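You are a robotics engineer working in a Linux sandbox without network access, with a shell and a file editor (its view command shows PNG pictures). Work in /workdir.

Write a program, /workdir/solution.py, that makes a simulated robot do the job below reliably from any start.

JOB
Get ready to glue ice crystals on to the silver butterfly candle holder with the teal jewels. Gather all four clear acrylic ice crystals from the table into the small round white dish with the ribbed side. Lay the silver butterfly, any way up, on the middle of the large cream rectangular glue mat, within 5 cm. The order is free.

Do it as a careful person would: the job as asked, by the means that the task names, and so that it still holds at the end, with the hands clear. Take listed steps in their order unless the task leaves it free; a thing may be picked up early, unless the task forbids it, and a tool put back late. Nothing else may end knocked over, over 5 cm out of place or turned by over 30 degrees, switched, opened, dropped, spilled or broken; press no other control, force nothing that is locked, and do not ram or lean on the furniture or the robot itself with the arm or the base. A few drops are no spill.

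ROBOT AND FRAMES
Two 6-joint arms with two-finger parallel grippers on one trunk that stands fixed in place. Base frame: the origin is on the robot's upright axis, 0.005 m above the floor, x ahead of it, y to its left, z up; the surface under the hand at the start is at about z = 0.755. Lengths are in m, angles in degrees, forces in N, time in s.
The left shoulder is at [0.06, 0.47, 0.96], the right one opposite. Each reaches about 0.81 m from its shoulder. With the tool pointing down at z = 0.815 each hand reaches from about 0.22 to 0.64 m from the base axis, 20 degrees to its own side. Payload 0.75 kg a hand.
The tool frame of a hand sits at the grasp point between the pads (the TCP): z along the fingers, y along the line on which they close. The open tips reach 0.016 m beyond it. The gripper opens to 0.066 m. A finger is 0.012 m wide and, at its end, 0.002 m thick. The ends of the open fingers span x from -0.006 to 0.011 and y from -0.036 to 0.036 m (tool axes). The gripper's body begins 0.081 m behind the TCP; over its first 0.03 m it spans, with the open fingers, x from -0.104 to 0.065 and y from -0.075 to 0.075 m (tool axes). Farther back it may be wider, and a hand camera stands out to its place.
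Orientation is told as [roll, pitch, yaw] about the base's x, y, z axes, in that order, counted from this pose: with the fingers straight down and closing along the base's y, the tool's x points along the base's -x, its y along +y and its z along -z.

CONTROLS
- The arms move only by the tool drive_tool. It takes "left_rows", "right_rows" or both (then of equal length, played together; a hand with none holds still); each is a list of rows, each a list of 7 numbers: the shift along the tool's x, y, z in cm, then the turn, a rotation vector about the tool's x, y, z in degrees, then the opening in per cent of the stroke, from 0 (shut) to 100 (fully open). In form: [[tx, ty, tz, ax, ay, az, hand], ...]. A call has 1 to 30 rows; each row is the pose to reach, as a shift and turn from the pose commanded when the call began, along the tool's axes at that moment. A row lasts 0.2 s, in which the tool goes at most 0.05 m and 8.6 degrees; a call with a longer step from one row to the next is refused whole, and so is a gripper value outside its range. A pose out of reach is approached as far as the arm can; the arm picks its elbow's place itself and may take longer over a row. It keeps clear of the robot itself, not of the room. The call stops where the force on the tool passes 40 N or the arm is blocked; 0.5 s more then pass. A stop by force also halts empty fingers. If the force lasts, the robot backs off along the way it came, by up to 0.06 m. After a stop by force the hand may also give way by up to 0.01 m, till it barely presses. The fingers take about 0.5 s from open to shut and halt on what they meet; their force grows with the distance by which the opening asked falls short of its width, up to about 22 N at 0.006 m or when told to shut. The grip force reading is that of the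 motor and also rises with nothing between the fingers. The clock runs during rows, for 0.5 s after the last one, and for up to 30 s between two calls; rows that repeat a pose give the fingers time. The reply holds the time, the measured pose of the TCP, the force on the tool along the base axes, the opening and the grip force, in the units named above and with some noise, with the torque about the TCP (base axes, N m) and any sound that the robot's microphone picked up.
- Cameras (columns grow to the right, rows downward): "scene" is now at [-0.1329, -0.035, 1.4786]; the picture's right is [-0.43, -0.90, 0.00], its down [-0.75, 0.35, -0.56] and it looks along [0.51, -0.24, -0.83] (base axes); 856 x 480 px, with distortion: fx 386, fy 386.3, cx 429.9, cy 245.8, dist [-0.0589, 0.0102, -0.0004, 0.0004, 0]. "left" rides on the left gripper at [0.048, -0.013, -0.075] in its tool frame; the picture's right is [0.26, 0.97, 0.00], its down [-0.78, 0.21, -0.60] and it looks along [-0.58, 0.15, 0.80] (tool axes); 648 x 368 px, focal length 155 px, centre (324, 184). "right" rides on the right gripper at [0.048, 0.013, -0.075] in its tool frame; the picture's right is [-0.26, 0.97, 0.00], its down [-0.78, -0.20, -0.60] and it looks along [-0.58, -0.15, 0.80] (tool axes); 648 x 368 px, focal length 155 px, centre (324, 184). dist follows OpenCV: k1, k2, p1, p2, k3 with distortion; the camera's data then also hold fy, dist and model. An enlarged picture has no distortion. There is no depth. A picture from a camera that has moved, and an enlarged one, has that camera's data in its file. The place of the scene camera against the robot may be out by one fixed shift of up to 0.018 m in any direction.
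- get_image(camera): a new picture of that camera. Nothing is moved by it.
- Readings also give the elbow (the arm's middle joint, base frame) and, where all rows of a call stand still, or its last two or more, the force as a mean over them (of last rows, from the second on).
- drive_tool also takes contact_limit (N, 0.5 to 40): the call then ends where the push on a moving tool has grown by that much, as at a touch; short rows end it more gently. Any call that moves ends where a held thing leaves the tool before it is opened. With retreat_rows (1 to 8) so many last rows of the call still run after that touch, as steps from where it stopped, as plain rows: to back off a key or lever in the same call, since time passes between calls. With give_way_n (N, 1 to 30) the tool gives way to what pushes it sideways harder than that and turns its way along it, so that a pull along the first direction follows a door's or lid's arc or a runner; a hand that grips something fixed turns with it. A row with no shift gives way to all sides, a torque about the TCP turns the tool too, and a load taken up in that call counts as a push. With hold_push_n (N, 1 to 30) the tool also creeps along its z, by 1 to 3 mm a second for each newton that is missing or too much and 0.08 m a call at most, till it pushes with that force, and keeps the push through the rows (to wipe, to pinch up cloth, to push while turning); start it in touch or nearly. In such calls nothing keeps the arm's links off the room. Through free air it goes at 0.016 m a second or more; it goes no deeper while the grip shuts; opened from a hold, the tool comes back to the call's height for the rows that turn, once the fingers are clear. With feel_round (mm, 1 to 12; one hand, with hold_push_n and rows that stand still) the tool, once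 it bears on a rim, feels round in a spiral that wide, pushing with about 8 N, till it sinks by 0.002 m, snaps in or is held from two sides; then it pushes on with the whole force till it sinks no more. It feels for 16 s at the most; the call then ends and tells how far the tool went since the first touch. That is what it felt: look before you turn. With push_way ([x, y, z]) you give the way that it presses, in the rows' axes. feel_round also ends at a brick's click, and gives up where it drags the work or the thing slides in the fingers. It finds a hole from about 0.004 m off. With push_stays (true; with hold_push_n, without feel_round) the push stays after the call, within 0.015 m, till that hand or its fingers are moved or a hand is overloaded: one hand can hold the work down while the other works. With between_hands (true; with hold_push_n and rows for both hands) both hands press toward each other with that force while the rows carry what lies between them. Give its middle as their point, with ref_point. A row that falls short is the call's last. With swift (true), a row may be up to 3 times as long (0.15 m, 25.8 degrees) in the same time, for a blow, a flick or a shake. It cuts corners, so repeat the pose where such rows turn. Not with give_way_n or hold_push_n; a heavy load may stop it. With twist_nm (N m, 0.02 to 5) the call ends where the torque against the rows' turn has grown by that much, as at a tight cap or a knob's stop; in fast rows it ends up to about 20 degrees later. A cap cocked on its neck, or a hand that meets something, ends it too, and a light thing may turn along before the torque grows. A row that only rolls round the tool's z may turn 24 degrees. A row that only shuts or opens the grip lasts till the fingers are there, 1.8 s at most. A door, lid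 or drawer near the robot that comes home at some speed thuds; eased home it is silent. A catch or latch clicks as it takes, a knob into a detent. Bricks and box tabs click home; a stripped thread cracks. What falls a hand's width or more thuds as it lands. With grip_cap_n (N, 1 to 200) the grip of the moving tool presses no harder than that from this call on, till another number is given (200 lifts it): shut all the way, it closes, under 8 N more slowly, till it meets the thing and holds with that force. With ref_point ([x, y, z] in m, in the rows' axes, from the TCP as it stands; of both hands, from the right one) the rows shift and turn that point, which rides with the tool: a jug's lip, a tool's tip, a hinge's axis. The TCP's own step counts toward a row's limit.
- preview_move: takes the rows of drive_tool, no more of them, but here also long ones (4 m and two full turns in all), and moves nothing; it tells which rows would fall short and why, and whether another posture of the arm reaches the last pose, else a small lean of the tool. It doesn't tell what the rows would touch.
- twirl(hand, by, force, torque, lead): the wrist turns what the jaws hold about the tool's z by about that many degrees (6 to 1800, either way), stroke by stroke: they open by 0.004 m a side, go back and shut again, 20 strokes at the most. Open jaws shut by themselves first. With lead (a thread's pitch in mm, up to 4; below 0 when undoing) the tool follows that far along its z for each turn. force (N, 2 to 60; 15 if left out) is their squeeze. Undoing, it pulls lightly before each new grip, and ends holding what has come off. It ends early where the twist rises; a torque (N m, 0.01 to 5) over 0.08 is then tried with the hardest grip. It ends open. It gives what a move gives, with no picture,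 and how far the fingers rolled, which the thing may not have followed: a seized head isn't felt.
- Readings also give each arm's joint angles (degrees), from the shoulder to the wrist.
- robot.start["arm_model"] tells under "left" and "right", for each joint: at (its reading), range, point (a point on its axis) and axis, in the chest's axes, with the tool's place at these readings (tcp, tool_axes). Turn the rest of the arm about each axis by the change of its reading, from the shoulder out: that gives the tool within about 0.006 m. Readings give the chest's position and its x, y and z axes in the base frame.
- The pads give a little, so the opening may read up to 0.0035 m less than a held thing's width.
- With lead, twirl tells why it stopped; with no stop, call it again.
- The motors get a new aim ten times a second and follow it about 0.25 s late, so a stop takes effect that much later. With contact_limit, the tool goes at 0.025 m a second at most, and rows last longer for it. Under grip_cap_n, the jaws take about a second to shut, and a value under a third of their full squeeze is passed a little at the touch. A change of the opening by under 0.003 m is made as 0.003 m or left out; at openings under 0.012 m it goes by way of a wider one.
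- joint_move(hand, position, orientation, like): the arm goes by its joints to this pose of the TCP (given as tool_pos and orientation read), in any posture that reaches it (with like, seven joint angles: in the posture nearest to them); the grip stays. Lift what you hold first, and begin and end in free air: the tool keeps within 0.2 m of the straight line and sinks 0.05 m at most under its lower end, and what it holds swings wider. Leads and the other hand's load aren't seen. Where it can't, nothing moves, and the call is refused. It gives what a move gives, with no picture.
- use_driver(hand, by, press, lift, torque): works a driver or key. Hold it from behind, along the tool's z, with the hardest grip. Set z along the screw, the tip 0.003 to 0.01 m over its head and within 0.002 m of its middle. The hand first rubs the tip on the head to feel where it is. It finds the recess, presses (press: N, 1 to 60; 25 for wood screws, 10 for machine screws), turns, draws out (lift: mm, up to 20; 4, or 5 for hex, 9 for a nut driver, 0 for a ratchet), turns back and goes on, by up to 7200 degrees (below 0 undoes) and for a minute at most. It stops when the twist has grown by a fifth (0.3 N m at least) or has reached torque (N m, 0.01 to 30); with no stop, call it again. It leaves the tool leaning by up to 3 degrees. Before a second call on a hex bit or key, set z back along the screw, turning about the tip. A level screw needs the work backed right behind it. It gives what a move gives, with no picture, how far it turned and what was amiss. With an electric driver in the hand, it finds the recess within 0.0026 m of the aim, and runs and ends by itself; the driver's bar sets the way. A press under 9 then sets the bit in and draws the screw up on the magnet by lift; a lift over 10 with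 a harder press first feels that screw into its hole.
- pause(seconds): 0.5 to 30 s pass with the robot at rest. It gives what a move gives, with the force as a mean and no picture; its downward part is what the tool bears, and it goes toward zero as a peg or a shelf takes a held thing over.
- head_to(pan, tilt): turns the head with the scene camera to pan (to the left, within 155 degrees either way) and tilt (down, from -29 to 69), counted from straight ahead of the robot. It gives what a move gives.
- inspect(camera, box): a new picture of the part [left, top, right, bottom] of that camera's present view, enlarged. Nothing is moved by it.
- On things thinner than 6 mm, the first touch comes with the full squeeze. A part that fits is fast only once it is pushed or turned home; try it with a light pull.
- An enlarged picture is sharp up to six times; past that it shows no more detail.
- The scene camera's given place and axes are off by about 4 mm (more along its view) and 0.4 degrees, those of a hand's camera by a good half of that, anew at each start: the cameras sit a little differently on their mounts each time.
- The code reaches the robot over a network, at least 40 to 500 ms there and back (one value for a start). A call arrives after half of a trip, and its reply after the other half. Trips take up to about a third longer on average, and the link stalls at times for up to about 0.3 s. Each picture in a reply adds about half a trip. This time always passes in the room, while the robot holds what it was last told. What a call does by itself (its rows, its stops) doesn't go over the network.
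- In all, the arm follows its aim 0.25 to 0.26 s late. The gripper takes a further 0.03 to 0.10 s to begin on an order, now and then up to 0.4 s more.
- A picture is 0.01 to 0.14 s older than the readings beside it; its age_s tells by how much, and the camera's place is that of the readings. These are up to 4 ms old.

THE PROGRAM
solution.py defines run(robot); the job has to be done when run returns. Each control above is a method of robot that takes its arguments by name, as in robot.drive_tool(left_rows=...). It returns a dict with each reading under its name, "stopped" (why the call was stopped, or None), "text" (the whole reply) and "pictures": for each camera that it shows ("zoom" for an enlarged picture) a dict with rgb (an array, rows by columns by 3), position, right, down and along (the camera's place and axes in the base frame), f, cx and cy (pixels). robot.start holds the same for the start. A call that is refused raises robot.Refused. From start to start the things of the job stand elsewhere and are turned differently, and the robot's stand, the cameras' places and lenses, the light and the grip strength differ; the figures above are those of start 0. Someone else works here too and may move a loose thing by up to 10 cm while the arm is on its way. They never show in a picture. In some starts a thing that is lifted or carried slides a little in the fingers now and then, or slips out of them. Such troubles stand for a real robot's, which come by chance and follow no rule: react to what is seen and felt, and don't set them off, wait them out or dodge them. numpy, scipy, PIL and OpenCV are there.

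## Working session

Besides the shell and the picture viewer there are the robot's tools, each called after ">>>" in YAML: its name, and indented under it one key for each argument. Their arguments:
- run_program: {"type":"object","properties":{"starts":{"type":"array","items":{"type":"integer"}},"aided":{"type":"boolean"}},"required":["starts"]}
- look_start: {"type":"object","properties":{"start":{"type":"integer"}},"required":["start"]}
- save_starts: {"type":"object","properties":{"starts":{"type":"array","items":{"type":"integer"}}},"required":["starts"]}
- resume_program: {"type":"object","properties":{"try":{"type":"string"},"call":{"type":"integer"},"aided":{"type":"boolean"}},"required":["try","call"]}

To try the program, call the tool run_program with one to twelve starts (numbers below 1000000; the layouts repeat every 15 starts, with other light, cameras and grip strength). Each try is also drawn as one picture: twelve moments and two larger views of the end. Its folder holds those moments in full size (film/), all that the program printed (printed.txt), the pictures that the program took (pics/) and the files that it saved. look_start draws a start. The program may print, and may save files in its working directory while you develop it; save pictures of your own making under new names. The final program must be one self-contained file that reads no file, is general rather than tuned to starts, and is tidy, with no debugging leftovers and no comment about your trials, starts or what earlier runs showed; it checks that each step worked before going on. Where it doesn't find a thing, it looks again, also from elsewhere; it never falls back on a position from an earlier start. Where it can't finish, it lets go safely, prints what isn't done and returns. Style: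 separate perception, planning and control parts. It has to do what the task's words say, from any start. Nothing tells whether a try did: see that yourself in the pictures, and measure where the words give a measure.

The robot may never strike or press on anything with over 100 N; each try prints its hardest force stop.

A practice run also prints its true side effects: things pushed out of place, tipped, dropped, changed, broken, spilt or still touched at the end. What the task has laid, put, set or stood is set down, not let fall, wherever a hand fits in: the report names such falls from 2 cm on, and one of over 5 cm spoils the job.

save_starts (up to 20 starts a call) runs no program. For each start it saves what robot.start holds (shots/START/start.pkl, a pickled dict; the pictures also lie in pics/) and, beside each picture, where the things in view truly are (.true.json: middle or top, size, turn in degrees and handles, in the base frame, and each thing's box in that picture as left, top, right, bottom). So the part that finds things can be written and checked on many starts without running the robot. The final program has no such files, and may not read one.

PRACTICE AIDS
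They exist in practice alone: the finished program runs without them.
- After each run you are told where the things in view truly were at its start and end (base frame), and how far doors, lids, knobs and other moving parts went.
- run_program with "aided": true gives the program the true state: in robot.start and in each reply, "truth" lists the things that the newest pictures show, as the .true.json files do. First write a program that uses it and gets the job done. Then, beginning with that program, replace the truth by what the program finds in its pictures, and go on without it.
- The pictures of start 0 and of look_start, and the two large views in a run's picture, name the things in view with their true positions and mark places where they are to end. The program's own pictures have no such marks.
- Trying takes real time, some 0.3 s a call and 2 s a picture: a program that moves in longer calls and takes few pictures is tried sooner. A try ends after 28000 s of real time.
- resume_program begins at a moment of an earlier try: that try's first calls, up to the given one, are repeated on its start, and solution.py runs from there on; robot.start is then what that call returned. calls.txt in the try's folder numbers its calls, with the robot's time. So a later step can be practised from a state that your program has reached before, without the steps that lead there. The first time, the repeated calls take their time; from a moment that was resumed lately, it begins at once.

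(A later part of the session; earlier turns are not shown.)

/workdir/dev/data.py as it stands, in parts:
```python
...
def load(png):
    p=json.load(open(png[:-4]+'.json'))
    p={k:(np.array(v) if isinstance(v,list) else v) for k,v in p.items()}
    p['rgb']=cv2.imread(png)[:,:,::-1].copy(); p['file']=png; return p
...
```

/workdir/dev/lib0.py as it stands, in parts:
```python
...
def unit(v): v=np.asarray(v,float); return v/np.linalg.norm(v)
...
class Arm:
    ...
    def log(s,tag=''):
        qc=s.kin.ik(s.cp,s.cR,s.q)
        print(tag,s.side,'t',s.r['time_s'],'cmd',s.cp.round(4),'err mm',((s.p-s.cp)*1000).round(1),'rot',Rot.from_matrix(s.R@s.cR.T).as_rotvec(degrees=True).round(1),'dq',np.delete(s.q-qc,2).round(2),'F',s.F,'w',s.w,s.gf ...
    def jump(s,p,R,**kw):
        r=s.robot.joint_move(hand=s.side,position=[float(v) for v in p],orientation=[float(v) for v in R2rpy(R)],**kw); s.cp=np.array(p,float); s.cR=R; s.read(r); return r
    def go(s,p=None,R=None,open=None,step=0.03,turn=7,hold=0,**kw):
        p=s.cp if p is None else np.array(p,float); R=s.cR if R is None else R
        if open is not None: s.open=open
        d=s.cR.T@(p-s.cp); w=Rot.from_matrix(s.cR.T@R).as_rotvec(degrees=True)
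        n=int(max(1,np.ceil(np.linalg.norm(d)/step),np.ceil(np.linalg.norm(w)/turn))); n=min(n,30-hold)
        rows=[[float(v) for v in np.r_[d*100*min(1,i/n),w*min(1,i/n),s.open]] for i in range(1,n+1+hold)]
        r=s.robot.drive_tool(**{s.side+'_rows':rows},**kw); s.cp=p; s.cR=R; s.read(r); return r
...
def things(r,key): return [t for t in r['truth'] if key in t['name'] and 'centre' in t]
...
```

```bash
cd /workdir && cat > dev/kin0.py <<'E'
def rz(a): c,s=np.cos(a),np.sin(a); return np.array([[c,-s,0],[s,c,0],[0,0,1]])
def ry(a): c,s=np.cos(a),np.sin(a); return np.array([[c,0,s],[0,1,0],[-s,0,c]])
L1,L2,L3=0.3059,0.3,0.1997
def fk(sh,q):
    A=rz(q[0]); F=A@ry(q[1]+q[2]); R=F@rz(q[3])@ry(q[4])@rz(q[5])
    return sh+L1*(A@ry(q[1]))[:,2]+L2*F[:,2]+L3*R[:,2],R
def ik(sh,p,R):
    w=p-L3*R[:,2]-sh; d=np.linalg.norm(w); e=np.arccos(np.clip((d*d-L1*L1-L2*L2)/(2*L1*L2),-1,1))
    az=np.arctan2(w[1],w[0]); a=np.arctan2(np.hypot(w[0],w[1]),w[2])-np.arctan2(L2*np.sin(e),L1+L2*np.cos(e))
    M=(rz(az)@ry(a+e)).T@R
    return np.array([az,a,e,np.arctan2(M[1,2],M[0,2]),np.arccos(M[2,2]),np.arctan2(M[2,1],-M[2,0])])
E
cat dev/lib0.py dev/kin0.py - > solution.py <<'E'
def run(robot):
    b=np.array(things(robot.start,'butterfly')[0]['centre'])
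    arms=[Arm(robot,'left'),Arm(robot,'right')]
    for A in arms:
        d=unit((A.p-A.sh)[:2]); A.go(np.r_[A.sh[:2]+0.25*d,1.02]); A.log('retract')
    A=min(arms,key=lambda A:np.linalg.norm(A.sh-b)); az0=np.arctan2(*(b-A.sh)[1::-1])
    rng=np.random.default_rng(1); out=[]
    def pose(az,r,z,t): R=rz(az)@ry(np.pi-t); return np.r_[A.sh[:2]+r*np.array([np.cos(az),np.sin(az)])+L3*R[:2,2],z],R
    A.jump(*pose(az0,0.3,0.95,0))
    for i in range(30):
        r=rng.uniform(0.22,0.57); p,R=pose(az0+rng.uniform(-.2,.2),r,rng.uniform(.88,.93),rng.uniform(0,max(0,r-.35)*3.4))
        if np.linalg.norm(p-L3*R[:,2]-A.sh)>0.585: continue
        for k in range(3):
            if k: p,R=fk(A.sh,ik(A.sh,p,R)+np.radians(rng.choice([-1,1],6)*[1,0,2,0,1,0]+np.array([0,-4 if k==1 else 4,0,0,0,0])))
            q0=ik(A.sh,A.p,A.R); A.go(p,R); st=A.r['stopped']
            out.append(dict(q0=q0,qc=ik(A.sh,p,R),q=ik(A.sh,A.p,A.R),F=A.F,st=st,read=A.q))
            if st: print(st,np.degrees(out[-1]['q']).round(),A.F); A.jump(*pose(az0,0.4,0.95,0)); break
            if i%5==0: A.go(); out[-1]['q2']=ik(A.sh,A.p,A.R)
    pickle.dump(out,open('fr.pkl','wb'))
E
```

```text
(no output)
```

>>> run_program:
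  starts: [1,18,24,26,38]
  aided: true

```text
start 1: the program ran to its end; ended at 166 s after 111 calls; force stops 0; side effects: none; picture: runs/005_start1/film.png
truly, at the start (base frame, m): acrylic ice crystal middle [0.421, 0.298, 0.761], turned 3.0 degrees; bead dish top [0.417, 0.167, 0.762], turned -88.0 degrees; acrylic ice crystal middle [0.331, 0.376, 0.761], turned -34.0 degrees; acrylic ice crystal middle [0.276, 0.225, 0.761], turned -35.0 degrees; acrylic ice crystal middle [0.279, 0.138, 0.761], turned -152.0 degrees; jewelled butterfly candle holder middle [0.612, 0.132, 0.772], turned 152.0 degrees; silicone glue mat middle [0.341, -0.084, 0.754], turned 109.0 degrees; bead dish middle [0.417, 0.167, 0.777], turned -88.0 degrees; hot glue stick middle [0.602, -0.245, 0.865], turned -92.0 degrees; seven-stone rhinestone strip middle [0.531, 0.423, 0.755], turned -88.0 degrees; hot glue stick middle [0.645, -0.122, 0.757], turned -92.0 degrees; seven-stone rhinestone strip middle [0.551, 0.423, 0.755], turned -88.0 degrees; cordless glue gun middle [0.6, -0.303, 0.818], turned -92.0 degrees; tweezers leg middle [0.558, 0.314, 0.758], turned to -0.0 degrees (shut 0.0, open 4.0); spare rhinestone sheet middle [0.581, 0.425, 0.754], turned -88.0 degrees; wax gem picker middle [0.579, 0.345, 0.757], turned -6.0 degrees
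truly, at the end (base frame, m): acrylic ice crystal middle [0.421, 0.298, 0.761], turned 3.0 degrees; bead dish top [0.417, 0.167, 0.762], turned -88.0 degrees; acrylic ice crystal middle [0.331, 0.376, 0.761], turned -34.0 degrees; acrylic ice crystal middle [0.276, 0.225, 0.761], turned -35.0 degrees; acrylic ice crystal middle [0.279, 0.138, 0.761], turned -152.0 degrees; jewelled butterfly candle holder middle [0.612, 0.136, 0.772], turned 152.0 degrees; silicone glue mat middle [0.341, -0.084, 0.754], turned 109.0 degrees; bead dish middle [0.417, 0.167, 0.777], turned -88.0 degrees; wax gem picker middle [0.579, 0.345, 0.757], turned -6.0 degrees; large rhinestone sheet middle [0.6, 0.231, 0.754], turned -74.0 degrees; spare rhinestone sheet middle [0.581, 0.425, 0.754], turned -88.0 degrees; hot glue stick middle [0.602, -0.245, 0.865], turned -92.0 degrees; teaspoon middle [0.594, 0.509, 0.761], turned -4.0 degrees; hot glue stick middle [0.503, -0.448, 0.759], turned -92.0 degrees; glue gun trigger middle [0.6, -0.285, 0.83], slid to -0.0 (shut 0.0, open 0.008)
truly, parts that move: tweezers leg turns from 0 (shut) to 4 (open) degrees: -0 at the start, -0 to -0 on the way, -0 at the end; glue gun trigger slides from 0 (shut) to 8 (open) mm: -0 at the start, -0 to -0 on the way, -0 at the end
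retract left t 1.6 cmd [0.3069 0.4301 1.02  ] err mm [ 1.4 -0.   0.2] rot [ 0.1  0.5 -0. ] dq [-0.11  0.68 -0.59 -0.02  0.47 -0.05] F [13.2 -1.1  4.9] w 0.066 0.1 None
retract right t 4.7 cmd [ 0.1944 -0.259   1.02  ] err mm [ 2.9  4.1 -1.1] rot [ 0.2 -0.2  0.1] dq [-0.01  0.82 -0.47 -0.03 -0.62 -0.16] F [ 7.7 10.2  2.4] w 0.066 0.1 None

start 18: the program ran to its end; ended at 128 s after 111 calls; force stops 0; side effects: none; picture: runs/005_start18/film.png
truly, at the start (base frame, m): acrylic ice crystal middle [0.365, 0.001, 0.774], turned -38.0 degrees; bead dish top [0.473, -0.083, 0.775], turned 171.0 degrees; acrylic ice crystal middle [0.483, 0.133, 0.774], turned 20.0 degrees; acrylic ice crystal middle [0.274, 0.001, 0.774], turned 99.0 degrees; acrylic ice crystal middle [0.375, -0.097, 0.774], turned 63.0 degrees; jewelled butterfly candle holder middle [0.646, -0.152, 0.786], turned 157.0 degrees; silicone glue mat middle [0.475, -0.448, 0.768], turned 77.0 degrees; bead dish middle [0.473, -0.083, 0.79], turned 171.0 degrees; tweezers leg middle [0.577, 0.025, 0.772], turned to -0.0 degrees (shut 0.0, open 4.0); tweezers middle [0.584, 0.021, 0.772], turned 10.0 degrees; wax gem picker middle [0.595, 0.058, 0.771], turned -1.0 degrees; spare rhinestone sheet middle [0.591, 0.138, 0.767], turned -83.0 degrees; teaspoon middle [0.596, 0.223, 0.774], turned 1.0 degrees; gift card middle [0.545, 0.33, 0.767], turned -84.0 degrees; large rhinestone sheet middle [0.627, -0.056, 0.767], turned -69.0 degrees
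truly, at the end (base frame, m): acrylic ice crystal middle [0.365, 0.001, 0.774], turned -38.0 degrees; bead dish top [0.473, -0.083, 0.775], turned 171.0 degrees; acrylic ice crystal middle [0.483, 0.133, 0.774], turned 20.0 degrees; acrylic ice crystal middle [0.274, 0.001, 0.774], turned 99.0 degrees; acrylic ice crystal middle [0.375, -0.097, 0.774], turned 63.0 degrees; jewelled butterfly candle holder middle [0.646, -0.152, 0.786], turned 157.0 degrees; silicone glue mat middle [0.475, -0.448, 0.768], turned 77.0 degrees; bead dish middle [0.473, -0.083, 0.79], turned 171.0 degrees; hot glue stick middle [0.667, -0.528, 0.879], turned -87.0 degrees; glue gun switch middle [0.668, -0.548, 0.899], slid to 0.0 (shut 0.0, open 0.007); cordless glue gun middle [0.67, -0.586, 0.831], turned -87.0 degrees; hot glue stick middle [0.7, -0.402, 0.771], turned -87.0 degrees; gift card middle [0.545, 0.33, 0.767], turned -84.0 degrees; hot glue stick middle [0.75, -0.399, 0.771], turned -87.0 degrees
truly, parts that move: tweezers leg turns from 0 (shut) to 4 (open) degrees: -0 at the start, -0 to -0 on the way, -0 at the end; glue gun switch slides from 0 (shut) to 7 (open) mm: 0 at the start, 0 to 0 on the way, 0 at the end
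retract left t 2.2 cmd [0.2092 0.2693 1.02  ] err mm [ 2.3 -1.5 -1.3] rot [-0.  -0.   0.1] dq [-0.22  0.61 -0.21  0.03 -0.38 -0.18] F [  6.9 -10.3   6.1] w 0.066 0.0 None
retract right t 3.9 cmd [ 0.252  -0.3099  1.02  ] err mm [ 2.3  1.3 -0.9] rot [-0.2  0.5 -0.1] dq [-0.28  0.87 -0.45  0.14  0.15 -0.24] F [8.9 8.6 4.8] w 0.066 0.1 None

start 24: the program ran to its end; ended at 170 s after 111 calls; force stops 0; side effects: none; picture: runs/005_start24/film.png
truly, at the start (base frame, m): acrylic ice crystal middle [0.365, 0.288, 0.758], turned 103.0 degrees; bead dish top [0.344, 0.096, 0.759], turned -84.0 degrees; acrylic ice crystal middle [0.297, 0.268, 0.758], turned -89.0 degrees; acrylic ice crystal middle [0.254, 0.185, 0.758], turned -66.0 degrees; acrylic ice crystal middle [0.245, 0.034, 0.758], turned 94.0 degrees; jewelled butterfly candle holder middle [0.584, 0.115, 0.77], turned 150.0 degrees; silicone glue mat middle [0.355, -0.137, 0.752], turned -90.0 degrees; bead dish middle [0.344, 0.096, 0.774], turned -84.0 degrees; hot glue stick middle [0.557, -0.261, 0.863], turned -94.0 degrees; hot glue stick middle [0.606, -0.14, 0.755], turned -94.0 degrees; large rhinestone sheet middle [0.577, 0.213, 0.751], turned -77.0 degrees; cordless glue gun middle [0.553, -0.319, 0.815], turned -94.0 degrees; hot glue stick middle [0.656, -0.144, 0.755], turned -94.0 degrees; tweezers leg middle [0.539, 0.299, 0.756], turned to -0.0 degrees (shut 0.0, open 4.0); tweezers middle [0.546, 0.295, 0.756], turned 3.0 degrees; wax gem picker middle [0.561, 0.329, 0.755], turned -8.0 degrees
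truly, at the end (base frame, m): acrylic ice crystal middle [0.365, 0.288, 0.758], turned 103.0 degrees; bead dish top [0.344, 0.096, 0.759], turned -84.0 degrees; acrylic ice crystal middle [0.297, 0.268, 0.758], turned -89.0 degrees; acrylic ice crystal middle [0.254, 0.185, 0.758], turned -66.0 degrees; acrylic ice crystal middle [0.245, 0.034, 0.758], turned 94.0 degrees; jewelled butterfly candle holder middle [0.585, 0.12, 0.77], turned 153.0 degrees; silicone glue mat middle [0.355, -0.137, 0.752], turned -90.0 degrees; bead dish middle [0.344, 0.096, 0.774], turned -84.0 degrees; tweezers middle [0.546, 0.295, 0.756], turned 3.0 degrees; tweezers leg middle [0.539, 0.299, 0.756], turned to -0.0 degrees (shut 0.0, open 4.0); wax gem picker middle [0.561, 0.329, 0.755], turned -8.0 degrees; large rhinestone sheet middle [0.577, 0.213, 0.751], turned -77.0 degrees; spare rhinestone sheet middle [0.567, 0.409, 0.751], turned -90.0 degrees; hot glue stick middle [0.557, -0.261, 0.863], turned -94.0 degrees; glue gun trigger middle [0.554, -0.301, 0.827], slid to -0.0 (shut 0.0, open 0.008); hot glue stick middle [0.449, -0.46, 0.757], turned -94.0 degrees
truly, parts that move: tweezers leg turns from 0 (shut) to 4 (open) degrees: -0 at the start, -0 to -0 on the way, -0 at the end; glue gun trigger slides from 0 (shut) to 8 (open) mm: -0 at the start, -0 to -0 on the way, -0 at the end
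retract left t 1.6 cmd [0.3019 0.4066 1.02  ] err mm [ 2.3 -0.7 -0.9] rot [ 0.1  0.6 -0.1] dq [ 0.09  0.85 -0.54  0.08  0.31  0.03] F [11.5 -3.3  3.9] w 0.066 0.1 None
retract right t 4.8 cmd [ 0.1932 -0.2586  1.02  ] err mm [1.6 2.2 1.2] rot [ 0.7 -0.3 -0.1] dq [-0.14 -0.03 -0.22  0.12 -0.49 -0.1 ] F [ 5.5 10.2  4.1] w 0.066 0.0 None

start 26: the program ran to its end; ended at 123 s after 111 calls; force stops 0; side effects: none; picture: runs/005_start26/film.png
truly, at the start (base frame, m): acrylic ice crystal middle [0.468, 0.288, 0.758], turned -133.0 degrees; bead dish top [0.352, 0.162, 0.758], turned 113.0 degrees; acrylic ice crystal middle [0.391, 0.254, 0.758], turned -170.0 degrees; acrylic ice crystal middle [0.255, 0.22, 0.758], turned -72.0 degrees; acrylic ice crystal middle [0.294, 0.059, 0.758], turned 177.0 degrees; jewelled butterfly candle holder middle [0.621, 0.133, 0.769], turned 159.0 degrees; silicone glue mat middle [0.447, -0.143, 0.751], turned -142.0 degrees; seven-stone rhinestone strip middle [0.506, 0.412, 0.752], turned -81.0 degrees; seven-stone rhinestone strip middle [0.526, 0.416, 0.752], turned -81.0 degrees; spare rhinestone sheet middle [0.555, 0.42, 0.751], turned -81.0 degrees; wax gem picker middle [0.562, 0.341, 0.754], turned 1.0 degrees; tweezers leg middle [0.546, 0.308, 0.755], turned to -0.0 degrees (shut 0.0, open 4.0); tweezers middle [0.553, 0.304, 0.755], turned 12.0 degrees; bead dish middle [0.352, 0.162, 0.773], turned 113.0 degrees; teaspoon middle [0.557, 0.506, 0.757], turned 3.0 degrees; gift card middle [0.503, 0.612, 0.751], turned -82.0 degrees
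truly, at the end (base frame, m): acrylic ice crystal middle [0.468, 0.288, 0.758], turned -133.0 degrees; bead dish top [0.352, 0.162, 0.758], turned 113.0 degrees; acrylic ice crystal middle [0.391, 0.254, 0.758], turned -170.0 degrees; acrylic ice crystal middle [0.255, 0.22, 0.758], turned -72.0 degrees; acrylic ice crystal middle [0.294, 0.059, 0.758], turned 177.0 degrees; jewelled butterfly candle holder middle [0.619, 0.143, 0.769], turned 161.0 degrees; silicone glue mat middle [0.447, -0.143, 0.751], turned -142.0 degrees; bead dish middle [0.352, 0.162, 0.773], turned 113.0 degrees; wax gem picker middle [0.562, 0.341, 0.754], turned 1.0 degrees; spare rhinestone sheet middle [0.555, 0.42, 0.751], turned -81.0 degrees; large rhinestone sheet middle [0.598, 0.229, 0.751], turned -67.0 degrees; teaspoon middle [0.557, 0.506, 0.757], turned 3.0 degrees; gift card middle [0.503, 0.612, 0.751], turned -82.0 degrees
truly, parts that move: tweezers leg turns from 0 (shut) to 4 (open) degrees: -0 at the start, -0 to -0 on the way, -0 at the end
retract left t 1.2 cmd [0.3078 0.4368 1.02  ] err mm [ 7.6 -0.1 -0.1] rot [ 0.1  0.1 -0. ] dq [-0.15  1.53 -1.23 -0.08 -0.16 -0.11] F [12.4 -2.9  2.9] w 0.0661 0.1 None
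retract right t 3.6 cmd [ 0.1723 -0.2466  1.02  ] err mm [1.3 3.7 0.2] rot [ 0.3 -0.4 -0. ] dq [ 0.28  0.39 -0.33 -0.2  -0.47  0.33] F [ 5.5 10.5  3.4] w 0.0661 0.0 None

start 38: the program ran to its end; ended at 137 s after 111 calls; force stops 0; side effects: none; picture: runs/005_start38/film.png
truly, at the start (base frame, m): acrylic ice crystal middle [0.402, -0.051, 0.776], turned -35.0 degrees; bead dish top [0.373, -0.335, 0.777], turned 111.0 degrees; acrylic ice crystal middle [0.49, -0.008, 0.776], turned 179.0 degrees; acrylic ice crystal middle [0.358, -0.093, 0.776], turned 87.0 degrees; acrylic ice crystal middle [0.316, -0.189, 0.776], turned 119.0 degrees; jewelled butterfly candle holder middle [0.605, -0.259, 0.787], turned 149.0 degrees; silicone glue mat middle [0.343, -0.541, 0.769], turned 152.0 degrees; bead dish middle [0.373, -0.335, 0.792], turned 111.0 degrees; seven-stone rhinestone strip middle [0.541, 0.036, 0.77], turned -91.0 degrees; seven-stone rhinestone strip middle [0.561, 0.036, 0.77], turned -91.0 degrees; tweezers leg middle [0.562, -0.074, 0.773], turned to -0.0 degrees (shut 0.0, open 4.0); tweezers middle [0.569, -0.079, 0.773], turned 2.0 degrees; wax gem picker middle [0.584, -0.044, 0.772], turned -9.0 degrees; seven-stone rhinestone strip middle [0.581, 0.035, 0.77], turned -91.0 degrees; spare rhinestone sheet middle [0.591, 0.035, 0.769], turned -91.0 degrees; seven-stone rhinestone strip middle [0.601, 0.035, 0.77], turned -91.0 degrees
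truly, at the end (base frame, m): acrylic ice crystal middle [0.402, -0.051, 0.776], turned -35.0 degrees; bead dish top [0.373, -0.335, 0.777], turned 111.0 degrees; acrylic ice crystal middle [0.49, -0.008, 0.776], turned 179.0 degrees; acrylic ice crystal middle [0.358, -0.093, 0.776], turned 87.0 degrees; acrylic ice crystal middle [0.316, -0.189, 0.776], turned 119.0 degrees; jewelled butterfly candle holder middle [0.583, -0.27, 0.787], turned 163.0 degrees; silicone glue mat middle [0.343, -0.541, 0.769], turned 152.0 degrees; bead dish middle [0.373, -0.335, 0.792], turned 111.0 degrees; hot glue stick middle [0.623, -0.515, 0.772], turned -95.0 degrees; cordless glue gun middle [0.568, -0.692, 0.833], turned -95.0 degrees; hot glue stick middle [0.673, -0.519, 0.772], turned -95.0 degrees; large rhinestone sheet middle [0.599, -0.161, 0.769], turned -77.0 degrees; tweezers middle [0.569, -0.079, 0.773], turned 2.0 degrees; tweezers leg middle [0.562, -0.074, 0.773], turned to -0.0 degrees (shut 0.0, open 4.0); hot glue stick middle [0.462, -0.832, 0.774], turned -95.0 degrees; glue stick tray middle [0.475, -0.833, 0.778], turned -95.0 degrees
truly, parts that move: tweezers leg turns from 0 (shut) to 4 (open) degrees: -0 at the start, -0 to -0 on the way, -0 at the end
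retract left t 2.9 cmd [0.1935 0.2586 1.02  ] err mm [ 1.  -3.   0.5] rot [-0.6 -0.3  0. ] dq [ 0.17  0.07 -0.22  0.02 -0.6   0.12] F [ 4.9 -9.9  3.7] w 0.066 0.0 None
retract right t 4.0 cmd [ 0.3031 -0.4121  1.02  ] err mm [1.  0.8 5.2] rot [ 0.2 -0.7  0.1] dq [ 0.11 -0.4  -0.6   0.08  0.34 -0.05] F [1.2 1.5 7.1] w 0.066 0.0 None
```

```bash
cd /workdir && cat > dev/t5.py <<'E'
import pickle,numpy as np,cv2
np.set_printoptions(suppress=True,linewidth=200,precision=2)
im=np.full((720,1500,3),255,np.uint8); cols=[(255,0,0),(0,160,0),(0,0,255),(0,170,200),(200,0,200)]
for si,s in enumerate((1,18,24,26,38)):
    o=pickle.load(open(f'runs/005_start{s}/fr.pkl','rb'))
    q0,qc,q=[np.degrees([x[k] for x in o]) for k in('q0','qc','q')]; dq=q-qc; sg=np.sign(q-q0); big=abs(q-q0)>0.4
    r=np.radians(q); g2=np.sin(r[:,1]+r[:,2]); g1=np.sin(r[:,1]); g3=np.sin(r[:,1]+r[:,2]+r[:,4])
    print(s,'maxF',max(np.linalg.norm(x['F']) for x in o).round(),'min bend',q[:,2].min().round(),'creep',np.abs(np.degrees([x['q2']-x['q'] for x in o if 'q2' in x])).max(0),'off',np.mean([x['read'][1] for x in o]-q[:,1]))
    for j,g in enumerate((g1,g1+0.5*g2,g2+0.25*g3,g1,g3,g1)):
        m=big[:,j]
        if m.sum()>5:
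            A=np.c_[g*0+1,g,sg[:,j],sg[:,j]*g][m]; c=np.linalg.lstsq(A,dq[m,j],rcond=None)[0]; print('  ',j,c,'rms %.2f'%np.std(A@c-dq[m,j]))
        ox,oy=j%3*500,j//3*360; cv2.line(im,(ox,oy+250),(ox+480,oy+250),(0,0,0)); cv2.line(im,(ox,oy+190),(ox+480,oy+190),(200,200,200))
        for a,b,c,d in zip(g,dq[:,j],sg[:,j],m):
            if d or j in(3,5): cv2.circle(im,(int(ox+30+a*320),int(oy+250-b*60)),3,cols[si],-1 if c>0 else 1)
cv2.imwrite('tmp/a.png',im)
E
python3 dev/t5.py
```

```text
1 maxF 32.0 min bend 43.0 creep [0.21 0.31 0.55 0.15 0.27 0.18] off -11.202808352380544
   0 [ 0.06 -0.   -0.25  0.08] rms 0.20
   1 [ 0.45  0.87 -0.69 -0.53] rms 0.28
   2 [-1.25  1.7  -1.05  0.57] rms 0.38
   4 [ 0.06 -0.16 -0.18  0.12] rms 0.32
   5 [-0.13  0.17  0.35 -0.13] rms 0.18
18 maxF 30.0 min bend 42.0 creep [0.12 0.22 0.22 0.33 0.23 0.29] off -11.213080755321307
   0 [ 0.03 -0.07 -0.23  0.11] rms 0.16
   1 [ 0.15  1.25 -0.68 -0.53] rms 0.18
   2 [ 0.59 -0.31 -0.81  0.27] rms 0.30
   4 [-0.04  0.45 -0.32  0.  ] rms 0.26
   5 [-0.12  0.2   0.33  0.05] rms 0.11
24 maxF 26.0 min bend 43.0 creep [0.08 0.43 0.81 0.03 0.37 0.09] off -11.188896777861292
   0 [ 0.08 -0.14 -0.26  0.11] rms 0.11
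   1 [ 0.31  1.03 -0.75 -0.5 ] rms 0.12
   2 [-0.34  0.72 -0.63  0.18] rms 0.18
   4 [-0.02  0.15 -0.19 -0.12] rms 0.21
   5 [ 0.16 -0.29  0.22  0.03] rms 0.09
26 maxF 30.0 min bend 43.0 creep [0.05 0.32 0.45 0.17 0.28 0.18] off -11.229771628254436
   0 [ 0.01 -0.04 -0.23  0.13] rms 0.21
   1 [ 0.39  0.91 -0.57 -0.6 ] rms 0.25
   2 [-0.23  0.59 -0.29 -0.32] rms 0.33
   4 [-0.04  0.67 -0.25  0.29] rms 0.29
   5 [-0.08 -0.09  0.04  0.34] rms 0.10
38 maxF 31.0 min bend 42.0 creep [0.07 0.34 0.68 0.14 0.34 0.17] off -11.24380984700991
   0 [ 0.03 -0.03 -0.17  0.04] rms 0.11
   1 [ 0.4   0.94 -0.67 -0.5 ] rms 0.13
   2 [ 0.1   0.21 -0.85  0.31] rms 0.18
   4 [-0.03  0.42 -0.2   0.06] rms 0.16
   5 [-0.03  0.36  0.13  0.56] rms 0.14
```

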